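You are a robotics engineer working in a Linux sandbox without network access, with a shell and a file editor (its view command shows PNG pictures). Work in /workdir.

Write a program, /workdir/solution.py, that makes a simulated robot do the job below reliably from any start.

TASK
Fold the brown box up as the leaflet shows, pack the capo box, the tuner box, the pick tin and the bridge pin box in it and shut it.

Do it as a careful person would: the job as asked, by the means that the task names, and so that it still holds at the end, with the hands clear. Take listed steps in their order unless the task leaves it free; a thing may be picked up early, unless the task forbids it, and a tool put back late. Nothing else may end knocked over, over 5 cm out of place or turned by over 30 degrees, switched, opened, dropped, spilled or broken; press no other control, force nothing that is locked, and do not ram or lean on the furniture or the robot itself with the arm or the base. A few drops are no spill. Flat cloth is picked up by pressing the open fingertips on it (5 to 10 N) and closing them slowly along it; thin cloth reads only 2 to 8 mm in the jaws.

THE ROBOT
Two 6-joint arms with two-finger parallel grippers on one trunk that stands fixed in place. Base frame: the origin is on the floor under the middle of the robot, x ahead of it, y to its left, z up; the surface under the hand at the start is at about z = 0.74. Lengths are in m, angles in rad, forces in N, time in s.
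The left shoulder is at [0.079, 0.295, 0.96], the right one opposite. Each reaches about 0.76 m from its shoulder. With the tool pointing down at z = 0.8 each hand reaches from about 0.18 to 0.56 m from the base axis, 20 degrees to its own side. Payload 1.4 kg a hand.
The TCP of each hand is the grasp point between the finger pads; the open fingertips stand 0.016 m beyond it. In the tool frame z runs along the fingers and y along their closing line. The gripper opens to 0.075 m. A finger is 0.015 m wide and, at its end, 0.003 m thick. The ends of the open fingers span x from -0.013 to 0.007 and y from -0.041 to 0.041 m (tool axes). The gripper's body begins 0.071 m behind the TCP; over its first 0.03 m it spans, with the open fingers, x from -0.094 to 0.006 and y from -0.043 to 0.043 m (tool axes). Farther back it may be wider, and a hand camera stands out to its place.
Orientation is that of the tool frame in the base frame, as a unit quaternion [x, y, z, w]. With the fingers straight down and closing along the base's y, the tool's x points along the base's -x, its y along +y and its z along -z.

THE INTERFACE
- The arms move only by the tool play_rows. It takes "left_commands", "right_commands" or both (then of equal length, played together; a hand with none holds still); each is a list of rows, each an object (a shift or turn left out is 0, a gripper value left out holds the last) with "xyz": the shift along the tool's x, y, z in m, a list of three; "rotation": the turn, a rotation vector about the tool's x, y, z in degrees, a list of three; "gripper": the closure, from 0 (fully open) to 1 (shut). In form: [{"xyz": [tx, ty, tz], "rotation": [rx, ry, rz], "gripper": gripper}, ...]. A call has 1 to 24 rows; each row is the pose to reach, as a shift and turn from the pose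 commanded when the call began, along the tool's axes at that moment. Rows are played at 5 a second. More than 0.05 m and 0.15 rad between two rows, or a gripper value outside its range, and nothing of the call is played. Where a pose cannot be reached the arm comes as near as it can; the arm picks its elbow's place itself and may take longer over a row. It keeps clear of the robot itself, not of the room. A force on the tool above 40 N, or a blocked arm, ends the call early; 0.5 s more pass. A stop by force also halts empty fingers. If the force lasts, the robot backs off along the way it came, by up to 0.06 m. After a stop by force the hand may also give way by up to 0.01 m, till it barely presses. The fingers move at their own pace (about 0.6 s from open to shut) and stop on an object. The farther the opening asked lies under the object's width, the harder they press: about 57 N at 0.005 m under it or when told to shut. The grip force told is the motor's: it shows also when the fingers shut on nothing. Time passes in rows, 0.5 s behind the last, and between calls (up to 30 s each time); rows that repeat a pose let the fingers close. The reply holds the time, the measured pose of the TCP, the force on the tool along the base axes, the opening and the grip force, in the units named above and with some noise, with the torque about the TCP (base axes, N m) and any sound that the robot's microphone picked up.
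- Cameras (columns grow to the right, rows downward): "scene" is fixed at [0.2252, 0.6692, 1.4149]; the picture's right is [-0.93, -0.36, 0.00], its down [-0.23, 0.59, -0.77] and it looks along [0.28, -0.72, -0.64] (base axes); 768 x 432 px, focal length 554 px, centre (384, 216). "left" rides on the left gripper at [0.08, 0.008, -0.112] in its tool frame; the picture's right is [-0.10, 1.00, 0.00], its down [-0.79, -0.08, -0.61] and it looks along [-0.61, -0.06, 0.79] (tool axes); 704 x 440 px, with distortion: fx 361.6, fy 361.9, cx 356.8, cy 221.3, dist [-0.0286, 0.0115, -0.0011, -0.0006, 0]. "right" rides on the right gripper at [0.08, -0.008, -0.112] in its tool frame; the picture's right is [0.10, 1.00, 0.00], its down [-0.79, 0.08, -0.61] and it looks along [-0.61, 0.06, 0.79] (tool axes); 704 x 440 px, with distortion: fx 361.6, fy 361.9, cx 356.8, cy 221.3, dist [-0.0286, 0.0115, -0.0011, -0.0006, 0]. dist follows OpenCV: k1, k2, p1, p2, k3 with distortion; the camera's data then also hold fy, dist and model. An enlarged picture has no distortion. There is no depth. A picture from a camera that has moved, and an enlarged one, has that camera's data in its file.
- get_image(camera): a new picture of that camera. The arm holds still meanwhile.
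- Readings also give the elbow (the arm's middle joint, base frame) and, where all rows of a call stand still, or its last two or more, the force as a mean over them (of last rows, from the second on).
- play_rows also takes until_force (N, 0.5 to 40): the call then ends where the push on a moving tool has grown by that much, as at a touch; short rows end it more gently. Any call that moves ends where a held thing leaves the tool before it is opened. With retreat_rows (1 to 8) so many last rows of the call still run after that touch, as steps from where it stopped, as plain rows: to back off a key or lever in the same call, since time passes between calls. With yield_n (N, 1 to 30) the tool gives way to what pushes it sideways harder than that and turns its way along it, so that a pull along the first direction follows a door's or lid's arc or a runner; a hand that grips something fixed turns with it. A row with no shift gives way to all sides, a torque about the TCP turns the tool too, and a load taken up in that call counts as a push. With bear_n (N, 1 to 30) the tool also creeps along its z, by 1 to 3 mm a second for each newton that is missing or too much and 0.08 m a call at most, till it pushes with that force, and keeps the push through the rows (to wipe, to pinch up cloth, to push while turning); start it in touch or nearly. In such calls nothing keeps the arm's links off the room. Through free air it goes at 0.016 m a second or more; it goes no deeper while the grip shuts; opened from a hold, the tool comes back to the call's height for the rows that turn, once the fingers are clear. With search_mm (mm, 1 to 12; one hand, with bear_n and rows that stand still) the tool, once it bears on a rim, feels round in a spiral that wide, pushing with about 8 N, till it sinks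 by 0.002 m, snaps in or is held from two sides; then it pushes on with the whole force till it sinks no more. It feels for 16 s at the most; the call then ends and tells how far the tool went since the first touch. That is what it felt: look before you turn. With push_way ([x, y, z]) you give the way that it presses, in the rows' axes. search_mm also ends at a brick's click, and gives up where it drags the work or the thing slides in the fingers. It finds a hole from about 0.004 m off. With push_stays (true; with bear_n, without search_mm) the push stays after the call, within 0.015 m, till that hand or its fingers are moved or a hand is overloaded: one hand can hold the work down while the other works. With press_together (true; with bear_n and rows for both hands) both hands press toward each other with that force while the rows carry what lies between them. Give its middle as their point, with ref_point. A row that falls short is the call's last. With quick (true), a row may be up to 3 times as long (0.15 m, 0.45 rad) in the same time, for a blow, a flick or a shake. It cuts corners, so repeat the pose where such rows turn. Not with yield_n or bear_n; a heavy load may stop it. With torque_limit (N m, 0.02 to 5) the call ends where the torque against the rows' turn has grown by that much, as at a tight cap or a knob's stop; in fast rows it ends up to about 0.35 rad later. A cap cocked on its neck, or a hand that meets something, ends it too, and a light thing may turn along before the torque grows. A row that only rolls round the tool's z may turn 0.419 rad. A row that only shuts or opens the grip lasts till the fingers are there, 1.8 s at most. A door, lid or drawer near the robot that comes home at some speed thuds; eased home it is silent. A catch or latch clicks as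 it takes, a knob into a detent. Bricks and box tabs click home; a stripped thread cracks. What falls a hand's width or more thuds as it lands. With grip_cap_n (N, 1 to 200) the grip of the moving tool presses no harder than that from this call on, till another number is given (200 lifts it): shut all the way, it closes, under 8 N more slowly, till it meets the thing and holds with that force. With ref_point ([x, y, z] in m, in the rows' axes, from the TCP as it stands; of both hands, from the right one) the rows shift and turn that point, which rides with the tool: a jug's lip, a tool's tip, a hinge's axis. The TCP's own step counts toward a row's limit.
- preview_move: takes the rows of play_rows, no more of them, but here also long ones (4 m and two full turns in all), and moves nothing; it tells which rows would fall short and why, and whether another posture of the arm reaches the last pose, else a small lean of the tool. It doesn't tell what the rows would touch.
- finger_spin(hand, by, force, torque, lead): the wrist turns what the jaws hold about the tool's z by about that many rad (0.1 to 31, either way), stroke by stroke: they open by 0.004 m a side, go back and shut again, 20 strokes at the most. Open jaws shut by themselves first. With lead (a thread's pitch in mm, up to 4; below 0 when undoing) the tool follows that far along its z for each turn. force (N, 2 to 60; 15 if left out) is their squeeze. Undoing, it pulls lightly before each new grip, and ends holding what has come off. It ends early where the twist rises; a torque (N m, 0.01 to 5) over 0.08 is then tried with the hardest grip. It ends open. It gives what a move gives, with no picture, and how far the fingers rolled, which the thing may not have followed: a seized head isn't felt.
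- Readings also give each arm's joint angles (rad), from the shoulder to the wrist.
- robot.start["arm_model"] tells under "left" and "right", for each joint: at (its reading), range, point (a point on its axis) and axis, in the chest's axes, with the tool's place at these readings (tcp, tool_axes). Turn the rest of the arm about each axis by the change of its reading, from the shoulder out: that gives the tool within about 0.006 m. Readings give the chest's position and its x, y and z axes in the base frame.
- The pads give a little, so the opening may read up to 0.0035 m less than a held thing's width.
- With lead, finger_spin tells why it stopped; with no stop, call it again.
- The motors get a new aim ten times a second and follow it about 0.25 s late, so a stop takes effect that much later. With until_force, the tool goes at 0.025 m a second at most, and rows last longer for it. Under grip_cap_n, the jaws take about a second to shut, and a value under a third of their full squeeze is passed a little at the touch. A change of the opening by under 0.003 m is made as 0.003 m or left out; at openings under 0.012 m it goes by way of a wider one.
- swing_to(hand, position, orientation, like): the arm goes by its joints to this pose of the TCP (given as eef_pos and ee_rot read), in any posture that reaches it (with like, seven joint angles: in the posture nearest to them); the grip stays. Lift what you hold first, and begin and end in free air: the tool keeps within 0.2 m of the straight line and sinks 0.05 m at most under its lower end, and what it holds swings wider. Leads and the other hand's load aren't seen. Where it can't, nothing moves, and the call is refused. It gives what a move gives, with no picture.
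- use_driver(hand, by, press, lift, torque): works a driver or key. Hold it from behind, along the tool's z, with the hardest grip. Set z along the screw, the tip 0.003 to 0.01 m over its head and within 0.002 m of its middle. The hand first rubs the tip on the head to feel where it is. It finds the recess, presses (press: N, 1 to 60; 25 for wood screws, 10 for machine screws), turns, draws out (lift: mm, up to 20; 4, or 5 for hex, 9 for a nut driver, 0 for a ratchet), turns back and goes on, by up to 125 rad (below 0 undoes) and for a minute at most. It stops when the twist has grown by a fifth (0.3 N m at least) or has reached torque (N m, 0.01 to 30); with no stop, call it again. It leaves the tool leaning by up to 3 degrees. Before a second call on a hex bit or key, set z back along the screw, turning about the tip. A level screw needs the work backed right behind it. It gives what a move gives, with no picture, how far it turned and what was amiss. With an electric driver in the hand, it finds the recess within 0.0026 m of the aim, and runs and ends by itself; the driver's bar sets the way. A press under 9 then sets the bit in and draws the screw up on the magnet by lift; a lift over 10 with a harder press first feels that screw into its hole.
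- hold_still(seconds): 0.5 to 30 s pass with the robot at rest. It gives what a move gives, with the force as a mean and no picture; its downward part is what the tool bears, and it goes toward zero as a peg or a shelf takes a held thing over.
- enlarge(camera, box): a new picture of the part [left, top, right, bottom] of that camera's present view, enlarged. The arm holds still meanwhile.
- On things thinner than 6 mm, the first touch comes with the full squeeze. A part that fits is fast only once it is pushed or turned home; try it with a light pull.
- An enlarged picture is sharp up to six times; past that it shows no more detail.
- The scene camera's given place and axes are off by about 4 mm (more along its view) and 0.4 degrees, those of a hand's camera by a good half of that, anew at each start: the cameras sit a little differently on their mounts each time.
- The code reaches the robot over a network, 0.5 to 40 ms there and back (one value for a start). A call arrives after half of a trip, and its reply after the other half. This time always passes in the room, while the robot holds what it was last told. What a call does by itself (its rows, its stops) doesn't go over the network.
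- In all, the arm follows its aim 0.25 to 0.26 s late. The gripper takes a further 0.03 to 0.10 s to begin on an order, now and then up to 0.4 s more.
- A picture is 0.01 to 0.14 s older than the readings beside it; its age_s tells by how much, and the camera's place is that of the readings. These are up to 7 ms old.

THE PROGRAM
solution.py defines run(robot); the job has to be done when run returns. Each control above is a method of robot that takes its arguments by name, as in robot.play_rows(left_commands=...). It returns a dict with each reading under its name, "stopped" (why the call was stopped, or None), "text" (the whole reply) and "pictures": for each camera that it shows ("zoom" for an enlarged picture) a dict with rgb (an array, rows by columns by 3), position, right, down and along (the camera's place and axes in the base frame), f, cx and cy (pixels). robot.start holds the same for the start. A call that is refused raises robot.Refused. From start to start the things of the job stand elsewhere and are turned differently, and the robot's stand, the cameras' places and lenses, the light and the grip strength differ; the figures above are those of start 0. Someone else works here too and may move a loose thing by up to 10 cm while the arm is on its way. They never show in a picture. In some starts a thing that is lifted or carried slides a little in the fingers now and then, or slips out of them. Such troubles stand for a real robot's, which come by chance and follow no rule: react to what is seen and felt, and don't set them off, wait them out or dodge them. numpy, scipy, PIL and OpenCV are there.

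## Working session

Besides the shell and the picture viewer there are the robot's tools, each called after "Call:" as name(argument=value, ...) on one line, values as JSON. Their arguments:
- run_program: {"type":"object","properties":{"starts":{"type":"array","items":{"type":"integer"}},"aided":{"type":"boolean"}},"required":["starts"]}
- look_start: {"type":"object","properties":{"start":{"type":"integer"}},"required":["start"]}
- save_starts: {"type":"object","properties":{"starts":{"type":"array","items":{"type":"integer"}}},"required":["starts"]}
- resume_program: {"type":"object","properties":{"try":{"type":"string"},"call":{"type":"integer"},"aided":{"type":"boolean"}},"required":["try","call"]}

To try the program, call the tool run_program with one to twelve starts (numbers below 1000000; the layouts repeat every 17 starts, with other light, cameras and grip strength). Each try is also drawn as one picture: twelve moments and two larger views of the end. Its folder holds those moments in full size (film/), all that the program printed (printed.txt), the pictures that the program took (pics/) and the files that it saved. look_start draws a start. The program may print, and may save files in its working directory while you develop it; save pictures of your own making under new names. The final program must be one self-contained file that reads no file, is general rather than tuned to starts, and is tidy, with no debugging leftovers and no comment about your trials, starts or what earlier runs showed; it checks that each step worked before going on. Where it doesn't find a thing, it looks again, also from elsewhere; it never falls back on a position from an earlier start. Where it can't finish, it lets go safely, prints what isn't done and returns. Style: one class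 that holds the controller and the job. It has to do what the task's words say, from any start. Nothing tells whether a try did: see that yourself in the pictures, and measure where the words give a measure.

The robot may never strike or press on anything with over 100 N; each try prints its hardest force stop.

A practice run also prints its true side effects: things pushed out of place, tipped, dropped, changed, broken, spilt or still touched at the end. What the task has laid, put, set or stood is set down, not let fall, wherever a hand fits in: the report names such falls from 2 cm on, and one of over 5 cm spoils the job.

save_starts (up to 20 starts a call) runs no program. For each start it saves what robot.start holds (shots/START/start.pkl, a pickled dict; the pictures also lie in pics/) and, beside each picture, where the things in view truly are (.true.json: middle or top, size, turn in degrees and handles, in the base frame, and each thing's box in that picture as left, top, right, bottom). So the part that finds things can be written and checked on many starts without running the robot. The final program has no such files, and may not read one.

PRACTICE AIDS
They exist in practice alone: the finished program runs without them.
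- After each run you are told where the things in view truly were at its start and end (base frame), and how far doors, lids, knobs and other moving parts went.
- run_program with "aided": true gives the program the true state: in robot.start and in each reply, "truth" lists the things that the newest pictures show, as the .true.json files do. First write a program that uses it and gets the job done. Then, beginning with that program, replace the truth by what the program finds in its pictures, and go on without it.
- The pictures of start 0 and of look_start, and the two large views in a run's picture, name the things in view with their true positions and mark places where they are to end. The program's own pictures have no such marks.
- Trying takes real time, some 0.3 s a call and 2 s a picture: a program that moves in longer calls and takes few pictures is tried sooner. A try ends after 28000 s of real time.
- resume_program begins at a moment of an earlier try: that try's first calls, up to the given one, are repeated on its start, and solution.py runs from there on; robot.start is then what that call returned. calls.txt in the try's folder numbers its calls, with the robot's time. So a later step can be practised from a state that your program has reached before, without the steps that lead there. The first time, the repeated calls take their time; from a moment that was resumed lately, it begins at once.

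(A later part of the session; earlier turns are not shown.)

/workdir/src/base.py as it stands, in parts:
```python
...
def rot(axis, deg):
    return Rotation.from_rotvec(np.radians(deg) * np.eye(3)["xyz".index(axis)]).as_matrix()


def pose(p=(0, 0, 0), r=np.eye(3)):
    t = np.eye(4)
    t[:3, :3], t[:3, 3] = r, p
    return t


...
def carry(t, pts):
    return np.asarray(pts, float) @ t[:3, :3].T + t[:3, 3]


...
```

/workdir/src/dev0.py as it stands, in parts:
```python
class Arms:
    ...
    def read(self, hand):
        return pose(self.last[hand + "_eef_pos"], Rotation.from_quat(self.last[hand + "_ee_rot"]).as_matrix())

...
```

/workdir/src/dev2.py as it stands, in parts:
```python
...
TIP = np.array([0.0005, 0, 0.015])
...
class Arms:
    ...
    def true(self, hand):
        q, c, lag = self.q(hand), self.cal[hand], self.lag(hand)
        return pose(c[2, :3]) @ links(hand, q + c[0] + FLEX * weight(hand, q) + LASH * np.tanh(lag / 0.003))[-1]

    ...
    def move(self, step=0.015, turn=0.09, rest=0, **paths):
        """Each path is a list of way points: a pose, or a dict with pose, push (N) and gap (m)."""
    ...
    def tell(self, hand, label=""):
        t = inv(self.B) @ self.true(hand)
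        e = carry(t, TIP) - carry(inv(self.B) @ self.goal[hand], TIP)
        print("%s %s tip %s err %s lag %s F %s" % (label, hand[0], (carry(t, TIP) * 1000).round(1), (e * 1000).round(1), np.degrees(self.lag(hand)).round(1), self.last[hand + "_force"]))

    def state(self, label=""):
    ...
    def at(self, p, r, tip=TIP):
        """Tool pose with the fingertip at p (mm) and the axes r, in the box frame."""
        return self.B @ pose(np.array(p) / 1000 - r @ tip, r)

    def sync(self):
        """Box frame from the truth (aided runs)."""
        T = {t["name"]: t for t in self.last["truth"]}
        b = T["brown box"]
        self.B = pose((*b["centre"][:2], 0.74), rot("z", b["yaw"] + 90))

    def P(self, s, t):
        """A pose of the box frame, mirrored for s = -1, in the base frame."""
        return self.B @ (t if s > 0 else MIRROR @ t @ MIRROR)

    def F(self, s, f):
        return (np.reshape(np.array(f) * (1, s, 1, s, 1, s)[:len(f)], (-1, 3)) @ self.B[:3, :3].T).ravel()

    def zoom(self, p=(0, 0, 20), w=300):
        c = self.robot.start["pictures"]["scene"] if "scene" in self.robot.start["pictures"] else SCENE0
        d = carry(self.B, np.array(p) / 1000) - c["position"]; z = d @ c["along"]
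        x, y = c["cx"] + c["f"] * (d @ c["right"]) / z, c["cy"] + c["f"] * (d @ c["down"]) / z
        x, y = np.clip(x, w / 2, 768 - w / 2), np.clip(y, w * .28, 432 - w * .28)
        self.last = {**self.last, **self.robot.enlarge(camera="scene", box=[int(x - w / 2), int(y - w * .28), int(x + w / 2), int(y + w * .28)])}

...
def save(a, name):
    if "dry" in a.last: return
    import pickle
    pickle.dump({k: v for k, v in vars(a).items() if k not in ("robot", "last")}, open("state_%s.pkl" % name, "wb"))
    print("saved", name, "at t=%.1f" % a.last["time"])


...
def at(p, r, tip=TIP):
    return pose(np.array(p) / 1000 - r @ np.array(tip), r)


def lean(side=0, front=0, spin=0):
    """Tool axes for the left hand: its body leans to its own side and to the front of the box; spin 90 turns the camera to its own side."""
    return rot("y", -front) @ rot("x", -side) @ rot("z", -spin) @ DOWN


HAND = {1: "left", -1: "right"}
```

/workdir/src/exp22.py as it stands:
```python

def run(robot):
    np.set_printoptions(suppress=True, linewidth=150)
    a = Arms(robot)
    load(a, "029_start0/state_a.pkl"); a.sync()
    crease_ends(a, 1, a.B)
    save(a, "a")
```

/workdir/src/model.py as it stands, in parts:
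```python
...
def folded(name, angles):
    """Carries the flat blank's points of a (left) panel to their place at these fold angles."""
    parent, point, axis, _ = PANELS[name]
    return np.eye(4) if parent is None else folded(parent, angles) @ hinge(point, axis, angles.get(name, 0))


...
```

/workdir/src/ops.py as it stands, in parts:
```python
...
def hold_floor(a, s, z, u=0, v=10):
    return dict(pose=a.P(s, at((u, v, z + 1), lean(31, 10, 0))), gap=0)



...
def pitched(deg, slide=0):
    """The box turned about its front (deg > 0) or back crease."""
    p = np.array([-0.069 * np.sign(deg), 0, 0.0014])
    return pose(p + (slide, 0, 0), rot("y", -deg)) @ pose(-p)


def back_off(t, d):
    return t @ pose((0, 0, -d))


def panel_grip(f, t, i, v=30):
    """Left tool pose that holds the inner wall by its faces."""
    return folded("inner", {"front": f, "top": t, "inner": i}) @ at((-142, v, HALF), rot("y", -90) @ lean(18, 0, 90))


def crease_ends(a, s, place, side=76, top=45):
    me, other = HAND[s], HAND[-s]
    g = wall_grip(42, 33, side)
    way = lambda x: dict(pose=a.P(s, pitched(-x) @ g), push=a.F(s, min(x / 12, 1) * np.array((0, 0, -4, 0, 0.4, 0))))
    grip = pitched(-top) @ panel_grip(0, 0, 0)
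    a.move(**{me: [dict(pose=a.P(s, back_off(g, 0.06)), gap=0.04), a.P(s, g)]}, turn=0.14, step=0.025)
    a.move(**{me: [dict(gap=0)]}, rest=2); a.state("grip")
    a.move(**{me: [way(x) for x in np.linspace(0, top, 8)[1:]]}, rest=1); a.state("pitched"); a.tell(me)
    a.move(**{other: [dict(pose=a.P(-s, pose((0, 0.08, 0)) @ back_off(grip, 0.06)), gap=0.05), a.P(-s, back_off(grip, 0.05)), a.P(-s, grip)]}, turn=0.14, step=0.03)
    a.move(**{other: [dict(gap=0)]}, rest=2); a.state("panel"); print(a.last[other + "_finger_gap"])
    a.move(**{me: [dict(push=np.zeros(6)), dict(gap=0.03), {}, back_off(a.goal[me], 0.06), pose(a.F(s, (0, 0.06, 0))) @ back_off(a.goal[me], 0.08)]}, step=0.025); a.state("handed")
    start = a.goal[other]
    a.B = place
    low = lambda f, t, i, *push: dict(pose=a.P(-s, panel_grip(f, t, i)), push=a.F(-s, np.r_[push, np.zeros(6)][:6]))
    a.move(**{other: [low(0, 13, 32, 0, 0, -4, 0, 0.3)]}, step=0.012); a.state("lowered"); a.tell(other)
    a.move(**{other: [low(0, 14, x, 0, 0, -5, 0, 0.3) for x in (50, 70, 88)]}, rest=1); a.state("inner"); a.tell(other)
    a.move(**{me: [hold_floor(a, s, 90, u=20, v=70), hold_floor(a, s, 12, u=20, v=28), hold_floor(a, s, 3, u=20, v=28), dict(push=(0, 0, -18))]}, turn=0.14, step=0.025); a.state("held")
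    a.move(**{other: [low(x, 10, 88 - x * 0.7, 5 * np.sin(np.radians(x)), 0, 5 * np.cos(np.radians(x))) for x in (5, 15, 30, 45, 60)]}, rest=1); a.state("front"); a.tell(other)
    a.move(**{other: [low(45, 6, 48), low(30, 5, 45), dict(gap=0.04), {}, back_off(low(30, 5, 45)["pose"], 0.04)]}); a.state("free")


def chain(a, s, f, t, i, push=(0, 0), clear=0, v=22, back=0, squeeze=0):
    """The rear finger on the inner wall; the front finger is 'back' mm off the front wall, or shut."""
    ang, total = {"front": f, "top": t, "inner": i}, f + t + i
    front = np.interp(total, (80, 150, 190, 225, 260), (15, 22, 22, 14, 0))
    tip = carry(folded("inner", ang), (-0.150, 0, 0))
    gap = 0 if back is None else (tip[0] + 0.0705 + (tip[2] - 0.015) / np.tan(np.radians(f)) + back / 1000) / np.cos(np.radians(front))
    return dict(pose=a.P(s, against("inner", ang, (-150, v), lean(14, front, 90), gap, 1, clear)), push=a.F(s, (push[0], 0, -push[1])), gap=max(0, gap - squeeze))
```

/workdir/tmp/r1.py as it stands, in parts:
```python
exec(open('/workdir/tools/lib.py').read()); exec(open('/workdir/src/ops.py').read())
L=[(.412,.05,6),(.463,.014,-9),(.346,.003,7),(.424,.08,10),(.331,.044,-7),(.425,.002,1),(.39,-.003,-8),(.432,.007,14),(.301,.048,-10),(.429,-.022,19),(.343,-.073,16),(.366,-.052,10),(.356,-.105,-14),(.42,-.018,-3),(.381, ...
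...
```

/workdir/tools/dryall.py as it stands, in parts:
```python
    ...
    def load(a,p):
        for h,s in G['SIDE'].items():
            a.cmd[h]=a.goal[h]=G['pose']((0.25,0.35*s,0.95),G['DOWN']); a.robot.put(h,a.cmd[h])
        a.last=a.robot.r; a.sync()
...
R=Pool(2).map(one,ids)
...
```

View /workdir/tmp/leaf.png

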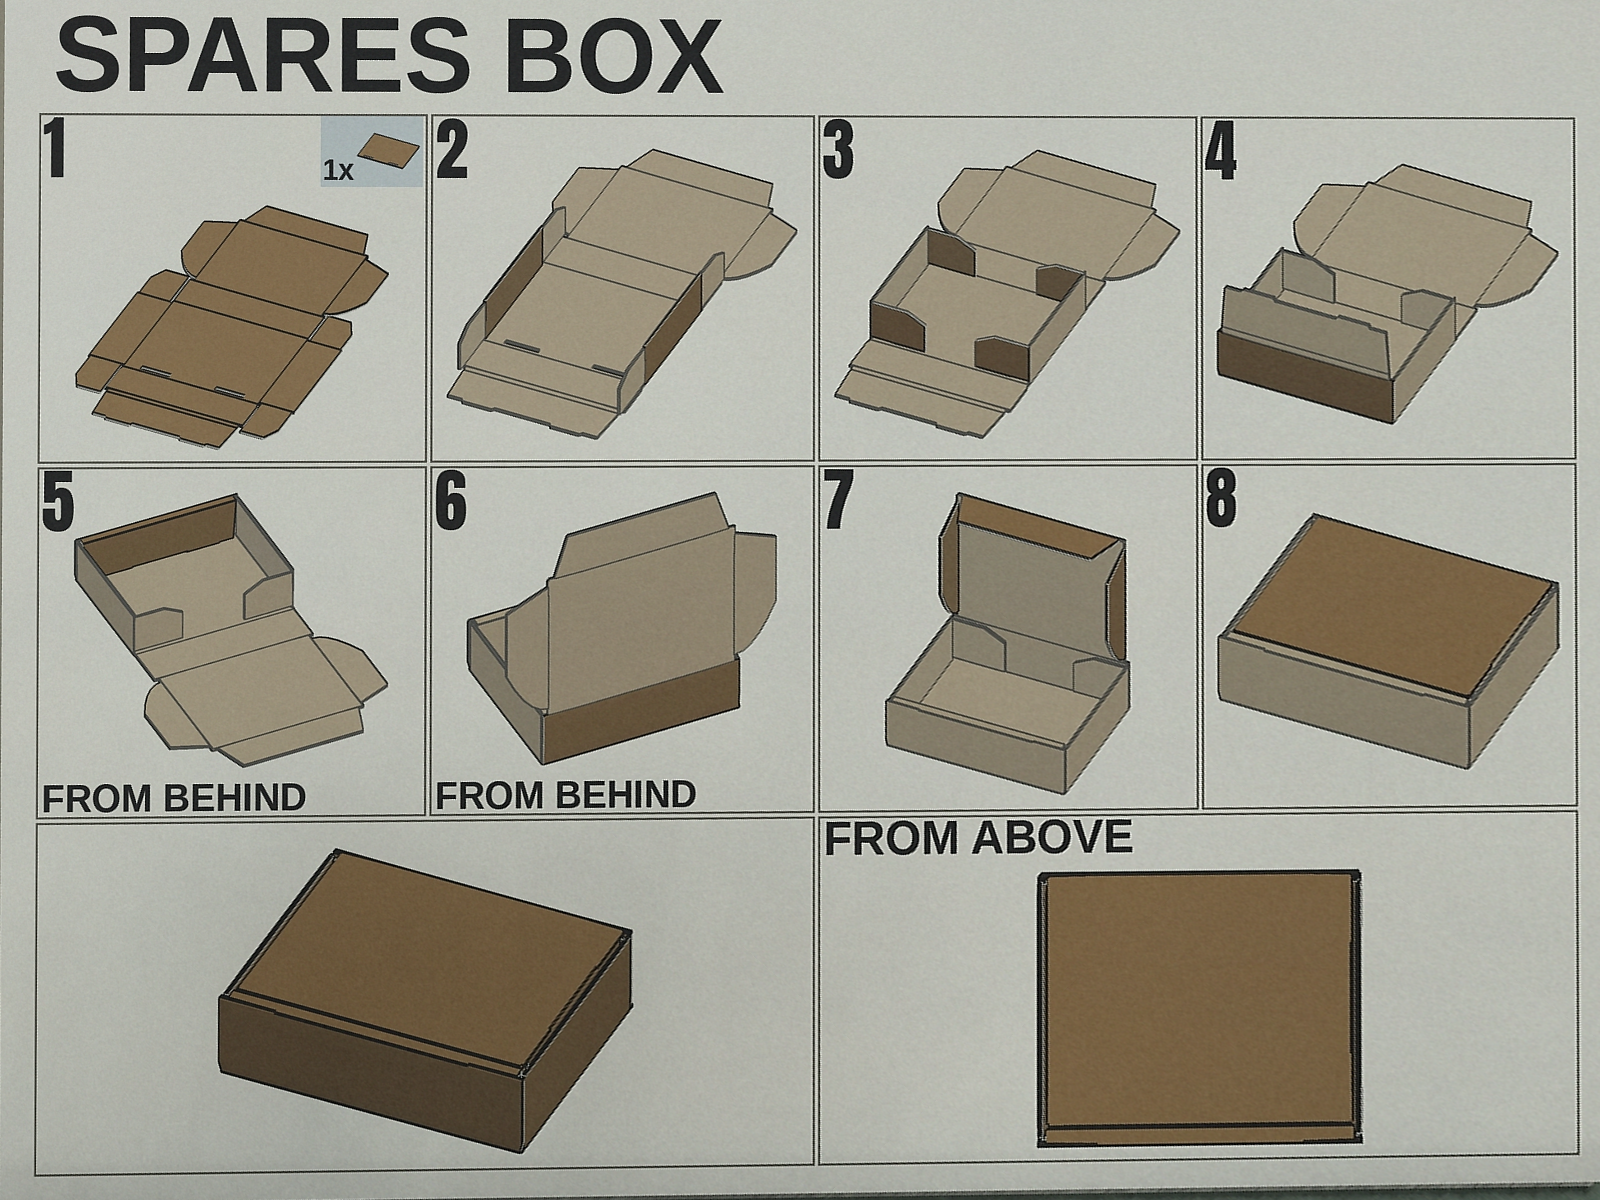

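```bash
cd /workdir; cat tools/dry.py tools/dryall.py tools/lib.py tools/mk.sh tools/mont.py; cat > tmp/items.py <<'E'
import json,glob,numpy as np
for k in range(17):
    T={}
    for f in glob.glob(f'/workdir/shots/{k}/pics/*.true.json'):
        d=json.load(open(f))
        for t in (d if isinstance(d,list) else d.get('things',d)): T[t['name']]=t
    b=T['brown box']; c=np.array(b['centre'][:2]); y=np.radians(b['yaw']+90); R=np.array([[np.cos(y),np.sin(y)],[-np.sin(y),np.cos(y)]])
    s=f"{k} {c.round(3)} {b['yaw']+90:.0f} "
    for n in T:
        if any(w in n for w in('capo','tuner','pick tin','bridge')):
            s+=f"{n[:4]} {(R@(np.array(T[n]['centre'][:2])-c)*1000).round().astype(int)} "
    print(s)
print([n for n in T])
E
python3 tmp/items.py
```

```text
# dry.py [x y yaw]: runs solution.py against a robot that follows its commands exactly
import sys, pickle, numpy as np
src=open('/workdir/solution.py').read(); G={}; exec(src,G)
from scipy.spatial.transform import Rotation
class Fake:
    Refused=RuntimeError
    def __init__(s,box):
        s.start=dict(pickle.load(open('/workdir/shots/0/start.pkl','rb')),dry=1,stopped=None,text='')
        s.start['truth']=[dict(name='brown box',centre=[box[0],box[1],0.741],yaw=box[2]-90,tilt=0)]
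        s.r=dict(s.start); s.T={h:G['links'](h,np.delete(s.r[h+'_joint angles'],2))[-1] for h in ('left','right')}
    def put(s,h,t):
        s.T[h]=t; s.r={**s.r,h+'_joint angles':np.insert(G['joints_for'](h,t)[0],2,0)}
    def play_rows(s,**k):
        for h in ('left','right'):
            if h+'_commands' in k:
                w=k[h+'_commands'][-1]; s.put(h,s.T[h]@G['pose'](w['xyz'],Rotation.from_rotvec(np.radians(w['rotation'])).as_matrix())); n=len(k[h+'_commands'])
        s.r['time']+=n/5+.5; return s.r
    def swing_to(s,hand,position,orientation,like=None):
        s.put(hand,G['pose'](position,Rotation.from_quat(orientation).as_matrix())); s.r['time']+=1.5; return s.r
    def __getattr__(s,n): return lambda **k: s.r
box=[float(x) for x in sys.argv[1:4]] or [0.412,0.05,6.2]
A=G['Arms']; st=A.state
def state(a,label=''):
    if a.log: print('%-14s clear %4.0f reach %5.2f t=%.0f'%(label,min(l[0] for l in a.log)*1000,min(l[1] for l in a.log),a.last['time']))
    a.log=[]
A.state=state; A.tell=lambda *a,**k:None; G["angle"]=lambda a,n:77.0
ld=G['load']
def load(a,p):
    ld(a,p); a.log=[]
    for h in a.cmd: a.robot.put(h,a.cmd[h])
    a.last=a.robot.r
G['load']=load
G['run'](Fake(box))
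# dryall.py [layouts...]: clearance (mm) and reach margin per stage over the layouts
import sys, pickle, io, contextlib, numpy as np
from multiprocessing import Pool
src=open('/workdir/tools/dry.py').read()
src=src[:src.index('box=[float')]
L=[(.412,.05,6),(.463,.014,-9),(.346,.003,7),(.424,.08,10),(.331,.044,-7),(.425,.002,1),(.39,-.003,-8),(.432,.007,14),(.301,.048,-10),(.429,-.022,19),(.343,-.073,16),(.366,-.052,10),(.356,-.105,-14),(.42,-.018,-3),(.381,-.081,-5),(.355,-.131,13),(.365,-.007,-20)]
def one(i):
    N={}; exec(src,N); G=N['G']; A=G['Arms']; out=[]
    def state(a,label=''):
        if a.log: out.append((label,min(l[0] for l in a.log)*1000,min(l[1] for l in a.log),a.last['time'],min(l[2] for l in a.log)*1000))
        a.log=[]
    A.state=state; A.tell=lambda *a,**k:None; G['angle']=lambda a,n:G.get('DRY',{}).get(n,77.0)
    def load(a,p):
        for h,s in G['SIDE'].items():
            a.cmd[h]=a.goal[h]=G['pose']((0.25,0.35*s,0.95),G['DOWN']); a.robot.put(h,a.cmd[h])
        a.last=a.robot.r; a.sync()
    G['load']=load
    with contextlib.redirect_stdout(io.StringIO()): G['run'](N['Fake'](L[i]))
    return out
ids=[int(x) for x in sys.argv[1:]] or [0,1,3,8,9,10,12,15,16]
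R=Pool(2).map(one,ids)
print(' '*14,' '.join('%4d'%i for i in ids),'|',' '.join('%4d'%i for i in ids))
for k in range(len(R[0])):
    print('%-14s'%R[0][k][0][:14],' '.join('%4.0f'%r[k][1] for r in R),'|',' '.join('%4.0f'%(r[k][2]*100) for r in R),'|',' '.join('%4.0f'%r[k][4] for r in R),' t=%.0f'%R[0][k][3])
import numpy as np
for f in ('base','model','dev2'): exec(open('/workdir/src/%s.py'%f).read())
np.set_printoptions(precision=2,suppress=True,linewidth=170)
#!/bin/bash
cd /workdir/src; cat "$@" > ../solution.py; python3 -m py_compile ../solution.py && echo built
import cv2, sys, numpy as np
# mont.py out cols width files...
out, cols, w = sys.argv[1], int(sys.argv[2]), int(sys.argv[3])
ims=[]
for f in sys.argv[4:]:
    im=cv2.imread(f); im=cv2.resize(im,(w,int(w*im.shape[0]/im.shape[1])),interpolation=cv2.INTER_AREA)
    cv2.putText(im,f.split('/')[-1][:-4],(4,14),0,0.45,(0,0,255),1); ims.append(im)
h=max(i.shape[0] for i in ims)
ims=[np.pad(i,((0,h-i.shape[0]),(0,0),(0,0))) for i in ims]
while len(ims)%cols: ims.append(ims[0]*0)
cv2.imwrite(out,np.vstack([np.hstack(ims[k:k+cols]) for k in range(0,len(ims),cols)]))
0 [0.412 0.05 ] 6 capo [102 200] tune [-111 -224] pick [257 202] brid [ 223 -190] 
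1 [0.463 0.014] -9 capo [-84 207] tune [ -50 -280] pick [120 189] brid [ 137 -184] 
2 [0.346 0.003] 7 capo [ 20 231] tune [  89 -235] pick [176 192] brid [ 167 -237] 
3 [0.424 0.08 ] 10 capo [-114  213] tune [  -5 -233] pick [-16 196] brid [-122 -207] 
4 [0.331 0.044] -7 capo [  5 198] tune [  45 -232] pick [157 193] brid [ 180 -215] 
5 [0.425 0.002] 1 capo [ 31 190] tune [ -20 -318] pick [-183  212] brid [ -14 -205] 
6 [ 0.39  -0.003] -8 capo [-149  214] tune [ -27 -284] pick [ 39 211] brid [  79 -185] 
7 [0.432 0.007] 14 capo [  4 233] tune [-185 -201] pick [118 188] brid [  -7 -248] 
8 [0.301 0.048] -10 capo [-40 199] tune [  67 -248] pick [  0 306] brid [ 143 -191] 
9 [ 0.429 -0.022] 19 capo [-18 218] tune [  82 -205] pick [ 99 200] brid [-187 -145] 
10 [ 0.343 -0.073] 16 capo [213 243] tune [ 126 -247] pick [ 51 233] brid [ -44 -202] 
11 [ 0.366 -0.052] 10 capo [-49 213] tune [ 172 -156] pick [243 181] brid [ -71 -264] 
12 [ 0.356 -0.105] -14 capo [-129  207] tune [ 238 -167] pick [-46 242] brid [  69 -258] 
13 [ 0.42  -0.018] -3 capo [ 23 216] tune [ -43 -205] pick [-163  288] brid [ 164 -215] 
14 [ 0.381 -0.081] -5 capo [-111  179] tune [  23 -227] pick [ 58 235] brid [ 221 -176] 
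15 [ 0.355 -0.131] 13 capo [-31 278] tune [ 116 -197] pick [129 226] brid [  32 -200] 
16 [ 0.365 -0.007] -20 capo [-185  246] tune [ -44 -203] pick [-140  172] brid [  85 -250] 
['brown box', 'capo box', 'brown box inside', 'tuner box', 'pick tin', 'bridge pin box', 'brown box right side', 'brown box right front ear', 'brown box right back ear', 'brown box front wall', 'brown box back wall', 'brown box wall top', 'brown box inner wall', 'brown box left front ear', 'brown box right lid wing', 'brown box left side']
```

```bash
cd /workdir; python3 - <<'E'
s=open('src/ops.py').read()
old=s[s.index("    start = a.goal[other]\n"):s.index("def chain(")]
new='''    a.B = place
    low = lambda f, t, i, *push, p=0: dict(pose=a.P(-s, pitched(-p) @ panel_grip(f, t, i)), push=a.F(-s, np.r_[push, np.zeros(6)][:6]))
    a.move(**{other: [low(0, t, i, 0, 0, -2, 0, 0.3, p=p) for p, t, i in ((36, 11, 13), (15, 13, 45), (0, 13, 68))]}, step=0.012); a.state("lowered"); a.tell(other)
    a.move(**{other: [low(0, 14, x, 0, 0, -8, 0, 0.3) for x in (75, 90, 105)]}, rest=1); a.state("inner"); a.tell(other)
    a.move(**{other: [low(0, 8, 78, 0, 0, -3, 0, 0.1)]})
    a.move(**{me: [hold_floor(a, s, 90, u=20, v=70), hold_floor(a, s, 12, u=20, v=28), hold_floor(a, s, 3, u=20, v=28), dict(push=(0, 0, -18))]}, turn=0.14, step=0.025); a.state("held")
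    a.move(**{other: [low(x, 4, 62, 4.5 * np.sin(np.radians(x)), 0, 4.5 * np.cos(np.radians(x))) for x in (5, 15, 30, 45)]}, rest=1); a.state("front"); a.tell(other)
    a.move(**{other: [low(25, 3, 58), dict(gap=0.04), {}, back_off(low(25, 3, 58)["pose"], 0.04)]}); a.state("free")


'''
open('src/ops.py','w').write(s.replace(old,new))
E
tools/mk.sh base.py model.py dev2.py ops.py exp22.py; python3 tools/dryall.py
```

```text
built
                  0    1    3    8    9   10   12   15   16 |    0    1    3    8    9   10   12   15   16
grip            422  411  452  411  316  254  254  199  364 |   41   40   42   42   40   40   39   39   40 |   42   73   42   -1   41   -9   40    2   47  t=5
pitched         426  412  456  407  333  262  254  205  360 |   11  -41   13   40   18   43  -23   19  -14 |   98  178  102   18   94   12   82   30  102  t=8
panel           115   87  115  115  115  115  105  115   83 |   38   38   38   37   38   22   38    1   38 |   53   61   58   -5   65   22   15   26   18  t=14
handed          126   87  126  126  126  126  112  126   95 |    2  -52    5   23   11   37  -31   14  -28 |  208  200  212  130  187  115  141  136  176  t=17
lowered         166  122  167  179  179  173  150  180  114 |   84   81   81   85   55   27   45   20   86 |   48   87   56  -46   63   -6  -19    0  -19  t=20
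inner           125  103  127  115  145  141  114  148   94 |   26   24   10   77   26   41   48   33   77 |   63  105   75  -43   78   -6  -11    2  -11  t=23
held             38   38   38   38   38   38   38   38   38 |   18  -37   19   41   34   45  -14   37  -17 |   67  108   79  -37   74   -3   -8    8  -10  t=29
front            43   37   43   29   42   30   42   36   25 |   32   28   16   78   33   19   39   10   77 |   39   89   52  -47   64   -6  -18   -6  -22  t=32
free             43   38   43   33   43   38   43   43   30 |   42   37   27   83   48   50   54   43   83 |   76  117   87  -34   93    6    2   17   -1  t=35
```

Call:
resume_program(try="029_start0", call=42, aided=true)

```text
start 0: the program ran to its end; ended at 142 s after 12 calls; force stops 0; side effects: spares box is still touched; picture: runs/037_start0/film.png
truly, at the start (base frame, m): brown box middle [0.412, 0.05, 0.741], turned -84.0 degrees; capo box middle [0.492, 0.26, 0.749], turned -39.0 degrees; brown box inside top [0.414, 0.05, 0.743], turned -84.0 degrees; tuner box middle [0.325, -0.184, 0.749], turned -121.0 degrees; pick tin middle [0.646, 0.278, 0.748], turned -124.0 degrees; bridge pin box middle [0.654, -0.116, 0.748], turned 15.0 degrees; brown box left front ear middle [0.306, 0.148, 0.741], turned to -0.0 degrees (shut 90.0, open 0.0); brown box left side middle [0.4, 0.159, 0.741], turned to 0.0 degrees (shut 90.0, open 0.0); brown box left back ear middle [0.491, 0.169, 0.741], turned to 0.0 degrees (shut 90.0, open 0.0); brown box front wall middle [0.321, 0.04, 0.741], turned to -0.0 degrees (shut 90.0, open 0.0); patch lead middle [0.353, -0.4, 0.743]; power lead middle [0.353, -0.488, 0.743]; brown box wall top middle [0.295, 0.037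, 0.741], turned to -0.0 degrees (shut 90.0, open 0.0); brown box inner wall middle [0.27, 0.034, 0.741], turned to 0.0 degrees (shut 90.0, open 0.0); power lead middle [0.353, -0.312, 0.743]; brown box back wall middle [0.503, 0.06, 0.741], turned to -0.0 degrees (shut 90.0, open 0.0)
truly, at the end (base frame, m): brown box middle [0.41, 0.046, 0.741], turned -84.0 degrees; capo box middle [0.492, 0.26, 0.749], turned -39.0 degrees; brown box inside top [0.411, 0.046, 0.743], turned -84.0 degrees; tuner box middle [0.325, -0.184, 0.749], turned -121.0 degrees; pick tin middle [0.646, 0.278, 0.748], turned -124.0 degrees; bridge pin box middle [0.654, -0.116, 0.748], turned 15.0 degrees; brown box left side middle [0.401, 0.138, 0.763], turned to 74.1 degrees (shut 90.0, open 0.0); brown box left back ear middle [0.474, 0.122, 0.77], turned to 76.0 degrees (shut 90.0, open 0.0); brown box inner wall middle [0.29, 0.034, 0.783], turned to 56.7 degrees (shut 90.0, open 0.0); brown box right front ear middle [0.342, -0.027, 0.771], turned to 73.1 degrees (shut 90.0, open 0.0); brown box back wall middle [0.5, 0.055, 0.749], turned to 18.6 degrees (shut 90.0, open 0.0); brown box wall top middle [0.296, 0.035, 0.76], turned to 1.2 degrees (shut 90.0, open 0.0); brown box left front ear middle [0.331, 0.105, 0.771], turned to 76.2 degrees (shut 90.0, open 0.0); brown box front wall middle [0.32, 0.037, 0.75], turned to 22.6 degrees (shut 90.0, open 0.0); brown box right back ear middle [0.484, -0.016, 0.77], turned to 85.7 degrees (shut 90.0, open 0.0); brown box right side middle [0.419, -0.046, 0.763], turned to 73.4 degrees (shut 90.0, open 0.0)
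truly, parts that move: brown box left front ear turns from 90 (shut) to 0 (open) degrees: -0 at the start, -0 to 76.3 on the way, 76.2 at the end; brown box left side turns from 90 (shut) to 0 (open) degrees: 0 at the start, 0 to 75.8 on the way, 74.1 at the end; brown box left back ear turns from 90 (shut) to 0 (open) degrees: 0 at the start, 0 to 76.7 on the way, 76 at the end; brown box front wall turns from 90 (shut) to 0 (open) degrees: -0 at the start, -0.9 to 52.5 on the way, 22.6 at the end; brown box wall top turns from 90 (shut) to 0 (open) degrees: -0 at the start, -0 to 13 on the way, 1.2 at the end; brown box inner wall turns from 90 (shut) to 0 (open) degrees: 0 at the start, 0 to 112.4 on the way, 56.7 at the end; brown box back wall turns from 90 (shut) to 0 (open) degrees: -0 at the start, -0.3 to 44.2 on the way, 18.6 at the end; brown box right front ear turns from 90 (shut) to 0 (open) degrees: 73.1 at the start, 72.9 to 82.9 on the way, 73.1 at the end
grip t=112 box [0.412, 0.048, 0.742] -84.0 tilt 0 lbe=77 lfe=76 ls=76 rbe=86 rs=73
pitched t=116 box [0.432, 0.05, 0.79] -84.0 tilt 44 bw=44 lbe=76 lfe=76 ls=75 rbe=86 rfe=73 rs=72
 l tip [63.5 89.9 35.1] err [-1.5 -1.9 -0.5] lag [-0.2  2.2 -0.3  1.4  0.7 -0.2] F [-4.0, 0.8, 3.6]
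panel t=122 box [0.432, 0.05, 0.79] -84.0 tilt 44 bw=44 lbe=76 lfe=76 ls=75 rfe=73
0.0021
handed t=125 box [0.439, 0.051, 0.799] -84.0 tilt 37 bw=30 fw=2 iw=2 lbe=76 lfe=76 ls=74 rfe=73 rs=72 wt=2
lowered t=128 box [0.41, 0.046, 0.741] -85.0 tilt 0 iw=67 lbe=76 lfe=76 ls=74 rbe=86 rfe=73 rs=72 wt=13
 r tip [-127.2  -31.    23.8] err [-3.1 -1.   0.1] lag [-0.4  2.  -1.   1.2 -1.8 -0.5] F [-1.7, -2.9, 3.6]
inner t=130 box [0.41, 0.046, 0.741] -85.0 tilt 0 iw=112 lbe=76 lfe=76 ls=74 rbe=86 rfe=83 rs=75 wt=7
 r tip [-113.   -30.9   19.2] err [-2.6 -0.9 -2.3] lag [-0.   2.6 -0.  -1.7  2.  -0.9] F [-3.8, -3.2, 6.7]
held t=137 box [0.409, 0.046, 0.741] -84.0 tilt 0 bw=19 iw=84 lbe=76 lfe=76 ls=74 rbe=86 rfe=73 rs=75 wt=3
front t=140 box [0.41, 0.046, 0.741] -84.0 tilt 0 bw=19 fw=52 iw=54 lbe=76 lfe=76 ls=74 rbe=86 rfe=75 rs=73 wt=3
 r tip [-94.7 -30.6  62.6] err [ 3.1 -0.6  4.6] lag [-0.5  0.5 -2.1 -1.8 -0.2 -1.1] F [-7.1, -5.0, -0.2]
free t=142 box [0.41, 0.046, 0.741] -84.0 tilt 0 bw=19 fw=23 iw=57 lbe=76 lfe=76 ls=74 rbe=86 rfe=73 rs=73 wt=1
saved a at t=142.4
```

```bash
cd /workdir; python3 - <<'E'
s=open('src/ops.py').read()
s=s[:s.index("def chain(")]+'''def profile(f, t, i, h, c):
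    """Outer points (u, z in m) of the front wall at h, its top corners, and of the inner wall at c from its crease."""
    ang = {"front": f, "top": t, "inner": i}
    return np.array([carry(folded(n, ang), (u / 1000, 0, 0))[::2] for n, u in (("front", -69.1 - h), ("front", -114.1), ("top", -120.9), ("inner", -120.9 - c))])


def jaws(a, s, front, tilt, gap, push, v=24):
    """The front fingertip at (u, z)."""
    R = rot("y", -tilt) @ lean(16, 0, 90)
    return dict(pose=a.P(s, at((front[0] * 1000, v, front[1] * 1000), R, TIP + (0, -gap / 2, 0))), gap=gap, push=a.F(s, (push[0], 0, -push[1], 0, *push[2:3], 0, 0)[:6]))


def raising(a, s, f, F, clear=0):
    tilt = np.interp(f, (25, 85), (32, 46))
    n = np.array([np.cos(np.radians(tilt)), np.sin(np.radians(tilt))])
    p = profile(f, 2, 57, 41, 0)
    way = np.radians(min(tilt, 90 - f))
    return jaws(a, s, p[0] + n * (((p[:3] - p[0]) @ n).min() - clear / 1000), tilt, 0.07, (F * np.cos(way), -F * np.sin(way)))


def rolling(a, s, f, t, i, h, push, c=26, squeeze=0):
    p = profile(f, t, i, h, c)
    d = p[3] - p[0]
    return jaws(a, s, p[0], np.degrees(np.arctan2(d[1], d[0])), np.linalg.norm(d) - squeeze / 1000, push)


def roll_over(a, s):
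    me = HAND[s]
    up = raising(a, s, 23, 0, 10)
    a.move(**{me: [{**up, "pose": back_off(up["pose"], 0.06)}, up]}, turn=0.14, step=0.025); a.state("ready")
    a.move(**{me: [raising(a, s, f, F) for f, F in ((25, 2), (40, 5), (55, 7), (70, 7.5), (87, 8))]}, rest=1); a.state("raised"); a.tell(me); a.zoom((-60, 0, 30), 200)
    for t, i, h, push in ((3, 60, 41, (7, 0)), (8, 78, 38, (4, 4)), (12, 95, 33, (3, 7)), (20, 110, 27, (5, 8)), (45, 112, 24, (7, 6, 0.05)), (65, 112, 23, (6, 3, 0.12))):
        a.move(**{me: [rolling(a, s, 88, t, i, h, push)]}, rest=2); a.state("roll %d" % (t + i)); print("    gap", a.last[me + "_finger_gap"], a.last[me + "_gripper_force"], [l for l in a.last["text"].split("\\n") if "click" in l or "sound" in l])
    a.tell(me); a.zoom((-60, 0, 30), 200)
'''
open('src/ops.py','w').write(s)
E
cat > src/exp23.py <<'E'

def run(robot):
    np.set_printoptions(suppress=True, linewidth=150)
    a = Arms(robot)
    load(a, "037_start0/state_a.pkl"); a.sync()
    roll_over(a, -1)
    save(a, "a")
E
python3 - <<'E'
exec(open('/workdir/tools/lib.py').read())
print(lean(0,0,90), (rot("y",-30)@lean(16,0,90)))
E
tools/mk.sh base.py model.py dev2.py ops.py exp23.py; python3 tools/dryall.py 0 5; tail -3 runs/037_start0/calls.txt
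```

```text
[[-0.  1.  0.]
 [ 1.  0.  0.]
 [ 0.  0. -1.]] [[ 0.14  0.87  0.48]
 [ 0.96  0.   -0.28]
 [-0.24  0.5  -0.83]]
built
                  0    5 |    0    5
ready           205  238 |   40   40 |   17   30  t=4
raised          203  237 |   81   71 |   66   81  t=6
roll 63         208  241 |   77   67 |   74   89  t=8
roll 86         201  237 |   82   72 |   83   98  t=9
roll 107        198  237 |   91   86 |   89  103  t=10
roll 130        197  237 |   86   94 |   94  111  t=12
roll 157        195  237 |   69   80 |  117  134  t=13
roll 177        197  243 |   47   59 |  147  163  t=15
52 136.6 s play_rows
53 139.7 s play_rows
54 142.4 s play_rows
```

Call:
resume_program(try="037_start0", call=54, aided=true)

```text
start 0: the program ran to its end; ended at 155 s after 10 calls; force stops 0; side effects: spares box is still touched; spares box inner is still touched; picture: runs/038_start0/film.png
truly, at the start (base frame, m): brown box middle [0.412, 0.05, 0.741], turned -84.0 degrees; capo box middle [0.492, 0.26, 0.749], turned -39.0 degrees; brown box inside top [0.414, 0.05, 0.743], turned -84.0 degrees; tuner box middle [0.325, -0.184, 0.749], turned -121.0 degrees; pick tin middle [0.646, 0.278, 0.748], turned -124.0 degrees; bridge pin box middle [0.654, -0.116, 0.748], turned 15.0 degrees; brown box left front ear middle [0.306, 0.148, 0.741], turned to -0.0 degrees (shut 90.0, open 0.0); brown box left side middle [0.4, 0.159, 0.741], turned to 0.0 degrees (shut 90.0, open 0.0); brown box left back ear middle [0.491, 0.169, 0.741], turned to 0.0 degrees (shut 90.0, open 0.0); brown box front wall middle [0.321, 0.04, 0.741], turned to -0.0 degrees (shut 90.0, open 0.0); patch lead middle [0.353, -0.4, 0.743]; power lead middle [0.353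, -0.488, 0.743]; brown box wall top middle [0.295, 0.037, 0.741], turned to -0.0 degrees (shut 90.0, open 0.0); brown box inner wall middle [0.27, 0.034, 0.741], turned to 0.0 degrees (shut 90.0, open 0.0); power lead middle [0.353, -0.312, 0.743]; brown box back wall middle [0.503, 0.06, 0.741], turned to -0.0 degrees (shut 90.0, open 0.0)
truly, at the end (base frame, m): brown box middle [0.413, 0.045, 0.741], turned -82.0 degrees; capo box middle [0.492, 0.26, 0.749], turned -39.0 degrees; brown box inside top [0.415, 0.045, 0.743], turned -82.0 degrees; tuner box middle [0.325, -0.184, 0.749], turned -121.0 degrees; pick tin middle [0.646, 0.278, 0.748], turned -124.0 degrees; bridge pin box middle [0.654, -0.116, 0.748], turned 15.0 degrees; brown box inner wall middle [0.372, 0.04, 0.794], turned to 72.4 degrees (shut 90.0, open 0.0); brown box wall top middle [0.349, 0.037, 0.79], turned to 9.3 degrees (shut 90.0, open 0.0); brown box left side middle [0.401, 0.136, 0.763], turned to 76.1 degrees (shut 90.0, open 0.0); brown box left back ear middle [0.476, 0.122, 0.769], turned to 75.8 degrees (shut 90.0, open 0.0); brown box front wall middle [0.347, 0.036, 0.764], turned to 94.7 degrees (shut 90.0, open 0.0); brown box right front ear middle [0.366, -0.028, 0.77], turned to 109.4 degrees (shut 90.0, open 0.0); brown box left front ear middle [0.349, 0.103, 0.77], turned to 109.2 degrees (shut 90.0, open 0.0); brown box back wall middle [0.503, 0.057, 0.748], turned to 17.7 degrees (shut 90.0, open 0.0); brown box right side middle [0.426, -0.046, 0.763], turned to 76.1 degrees (shut 90.0, open 0.0); brown box right back ear middle [0.489, -0.013, 0.769], turned to 85.6 degrees (shut 90.0, open 0.0)
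truly, parts that move: brown box left front ear turns from 90 (shut) to 0 (open) degrees: -0 at the start, -0 to 109.2 on the way, 109.2 at the end; brown box left side turns from 90 (shut) to 0 (open) degrees: 0 at the start, 0 to 76.1 on the way, 76.1 at the end; brown box left back ear turns from 90 (shut) to 0 (open) degrees: 0 at the start, 0 to 76.7 on the way, 75.8 at the end; brown box front wall turns from 90 (shut) to 0 (open) degrees: -0 at the start, -0.9 to 95.2 on the way, 94.7 at the end; brown box wall top turns from 90 (shut) to 0 (open) degrees: -0 at the start, -0 to 13 on the way, 9.3 at the end; brown box inner wall turns from 90 (shut) to 0 (open) degrees: 0 at the start, 0 to 112.4 on the way, 72.4 at the end; brown box back wall turns from 90 (shut) to 0 (open) degrees: -0 at the start, -0.3 to 44.2 on the way, 17.7 at the end; brown box right front ear turns from 90 (shut) to 0 (open) degrees: 73.1 at the start, 72.9 to 109.4 on the way, 109.4 at the end
ready t=144 box [0.41, 0.046, 0.741] -84.0 tilt 0 bw=19 fw=23 iw=57 lbe=76 lfe=76 ls=74 rbe=86 rfe=73 rs=73 wt=1
raised t=147 box [0.41, 0.046, 0.741] -84.0 tilt 0 bw=18 fw=95 iw=52 lbe=76 lfe=106 ls=71 rbe=86 rfe=105 rs=70
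 r tip [-41.9 -23.5  74.9] err [6.4 0.5 7.4] lag [-1.   0.4 -0.5 -5.7  4.  -2.1] F [-5.0, -0.5, -0.1]
roll 63 t=148 box [0.413, 0.045, 0.741] -82.0 tilt 0 bw=18 fw=90 iw=60 lbe=76 lfe=96 ls=71 rbe=86 rfe=97 rs=70 wt=2
    gap 0.0335 0.1 []
roll 86 t=150 box [0.413, 0.045, 0.741] -82.0 tilt 0 bw=18 fw=93 iw=69 lbe=76 lfe=103 ls=73 rbe=86 rfe=104 rs=73 wt=3
    gap 0.0333 0.2 []
roll 107 t=151 box [0.413, 0.045, 0.741] -82.0 tilt 0 bw=18 fw=94 iw=71 lbe=76 lfe=106 ls=74 rbe=86 rfe=106 rs=74 wt=4
    gap 0.0296 0.0 []
roll 130 t=152 box [0.413, 0.045, 0.741] -82.0 tilt 0 bw=18 fw=95 iw=70 lbe=76 lfe=107 ls=75 rbe=86 rfe=108 rs=75 wt=7
    gap 0.0252 0.0 []
roll 157 t=154 box [0.413, 0.045, 0.741] -82.0 tilt 0 bw=18 fw=95 iw=71 lbe=76 lfe=109 ls=76 rbe=86 rfe=109 rs=76 wt=9
    gap 0.0177 0.4 []
roll 177 t=155 box [0.413, 0.045, 0.741] -82.0 tilt 0 bw=18 fw=95 iw=72 lbe=76 lfe=109 ls=76 rbe=86 rfe=109 rs=76 wt=9
    gap 0.0107 1.3 []
 r tip [-26.9 -19.3  57.1] err [39.3  4.7 33.1] lag [-0.3  4.3  0.3 -3.2 -1.  -1.5] F [-5.8, -4.9, 11.8]
saved a at t=155.4
```

```bash
cd /workdir; ls runs/038_start0/pics runs/038_start0/film; python3 tools/mont.py tmp/m.png 2 760 $(ls runs/038_start0/pics/*zoom*.png | tail -2)
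```

```text
runs/038_start0/film:
00_104s.png
01_111s.png
02_111s.png
03_120s.png
04_128s.png
05_128s.png
06_137s.png
07_137s.png
08_144s.png
09_152s.png
10_152s.png
11_155s.png

runs/038_start0/pics:
082_zoom.json
082_zoom.png
090_zoom.json
090_zoom.png
```

View /workdir/tmp/m.png

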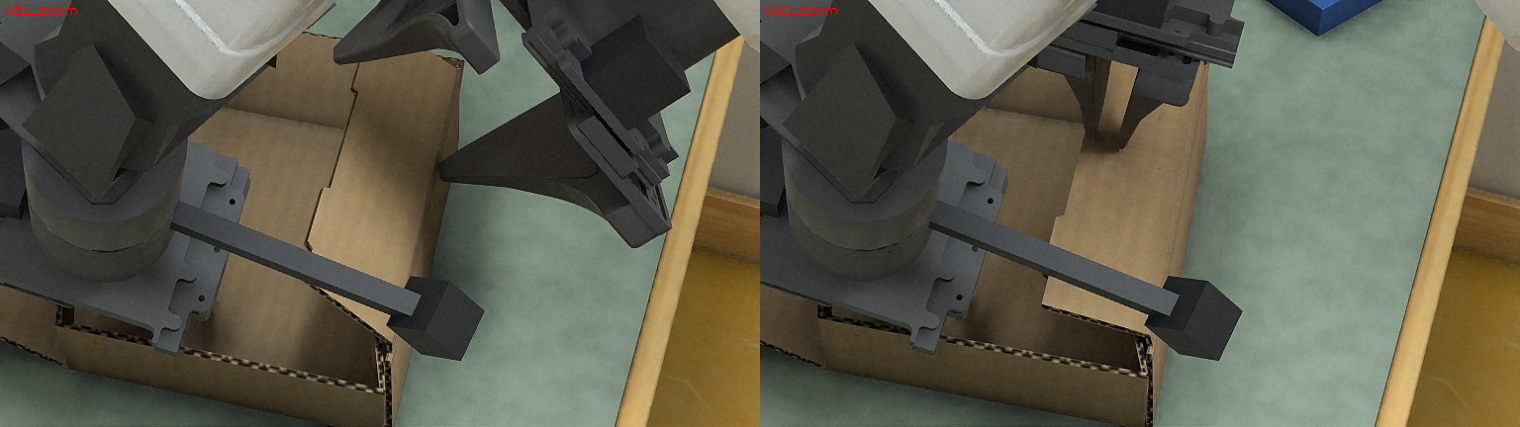

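```bash
cd /workdir; python3 - <<'E'
s=open('src/ops.py').read()
s=s[:s.index("def jaws(")]+'''def jaws(a, s, point, tilt, gap, push, v=24):
    """The rear fingertip's inner edge at (u, z)."""
    R = rot("y", -tilt) @ lean(16, 0, 90)
    return dict(pose=a.P(s, at((point[0] * 1000, v, point[1] * 1000), R, TIP + (0, gap / 2, 0))), gap=gap, push=a.F(s, np.r_[push[0], 0, -push[1], 0, push[2:], 0, 0][:6]))


def raising(a, s, f, F, clear=0):
    tilt = 35
    n = np.array([np.cos(np.radians(tilt)), np.sin(np.radians(tilt))])
    p = profile(f, 2, 57, 36, 0)
    way = np.radians(min(tilt, 90 - f))
    return jaws(a, s, p[0] + n * (((p[:3] - p[0]) @ n - (0.0025, 0.0035, 0.004)).min() - clear / 1000), tilt, 0, (F * np.cos(way), -F * np.sin(way)))


def rolling(a, s, f, t, i, tilt, loose, push, c=30, clear=0):
    p = profile(f, t, i, 0, c)
    n = np.array([np.cos(np.radians(tilt)), np.sin(np.radians(tilt))])
    wall = np.array([np.sin(np.radians(f)), np.cos(np.radians(f))])
    d = np.radians(f + t + i)
    tip = p[3] - (clear / 1000 + 0.0025 * max(0, np.sin(d - np.radians(tilt)))) * np.array([np.sin(d), np.cos(d)])
    return jaws(a, s, tip, tilt, max(0, (tip - p[0]) @ wall / (n @ wall) + loose / 1000), push)


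def heard(a, me):
    print("    gap", a.last[me + "_finger_gap"], a.last[me + "_gripper_force"], [l for l in a.last["text"].split("\\n") if "click" in l or "sound" in l])


def roll_over(a, s):
    me = HAND[s]
    up = raising(a, s, 23, 0, 8)
    a.move(**{me: [{**up, "pose": pose((0, 0, 0.06)) @ up["pose"]}, up]}, turn=0.14, step=0.025); a.state("ready")
    a.move(**{me: [raising(a, s, f, F) for f, F in ((25, 2), (40, 4), (55, 5.5), (70, 6), (85, 7), (100, 7.5))]}, rest=1); a.state("raised"); a.tell(me)
    a.move(**{me: [raising(a, s, f, F) for f, F in ((75, 1), (50, 0), (40, 0))] + [rolling(a, s, 45, 1, 57, 25, 12, (0, 0), clear=12)]}, step=0.02); a.state("back")
    for f, t, i, tilt, loose, push in ((52, 1, 60, 25, 12, (1, 0)), (70, 2, 72, 25, 12, (2, 1)), (82, 4, 90, 22, 10, (1.5, 3.5)), (84, 8, 108, 20, 6, (0.5, 5)), (86, 20, 112, 18, 0, (1, 6)), (87, 45, 112, 12, -1, (3, 5, 0.05)), (88, 65, 112, 4, -2, (3, 3, 0.08))):
        a.move(**{me: [rolling(a, s, f, t, i, tilt, loose, push)]}, rest=2); a.state("roll %d %d" % (f, t + i)); a.tell(me); heard(a, me)
    a.zoom((-60, 0, 30), 200)
'''
open('src/ops.py','w').write(s)
E
tools/mk.sh base.py model.py dev2.py ops.py exp23.py; python3 tools/dryall.py 0 5
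```

```text
built
                  0    5 |    0    5
ready           204  232 |   40   40 |   10   19  t=4
raised          204  238 |   75   66 |   30   45  t=6
back            198  229 |   77   67 |   25   39  t=8
roll 52 61      197  230 |   88   78 |   37   50  t=10
roll 70 74      196  232 |   94   84 |   59   74  t=11
roll 82 94      195  234 |   87   91 |   82   97  t=12
roll 84 116     196  236 |   84   95 |   93  108  t=14
roll 86 132     196  237 |   80   91 |  100  114  t=15
roll 87 157     196  238 |   72   83 |  112  128  t=16
roll 88 177     197  242 |   60   72 |  132  147  t=17
```

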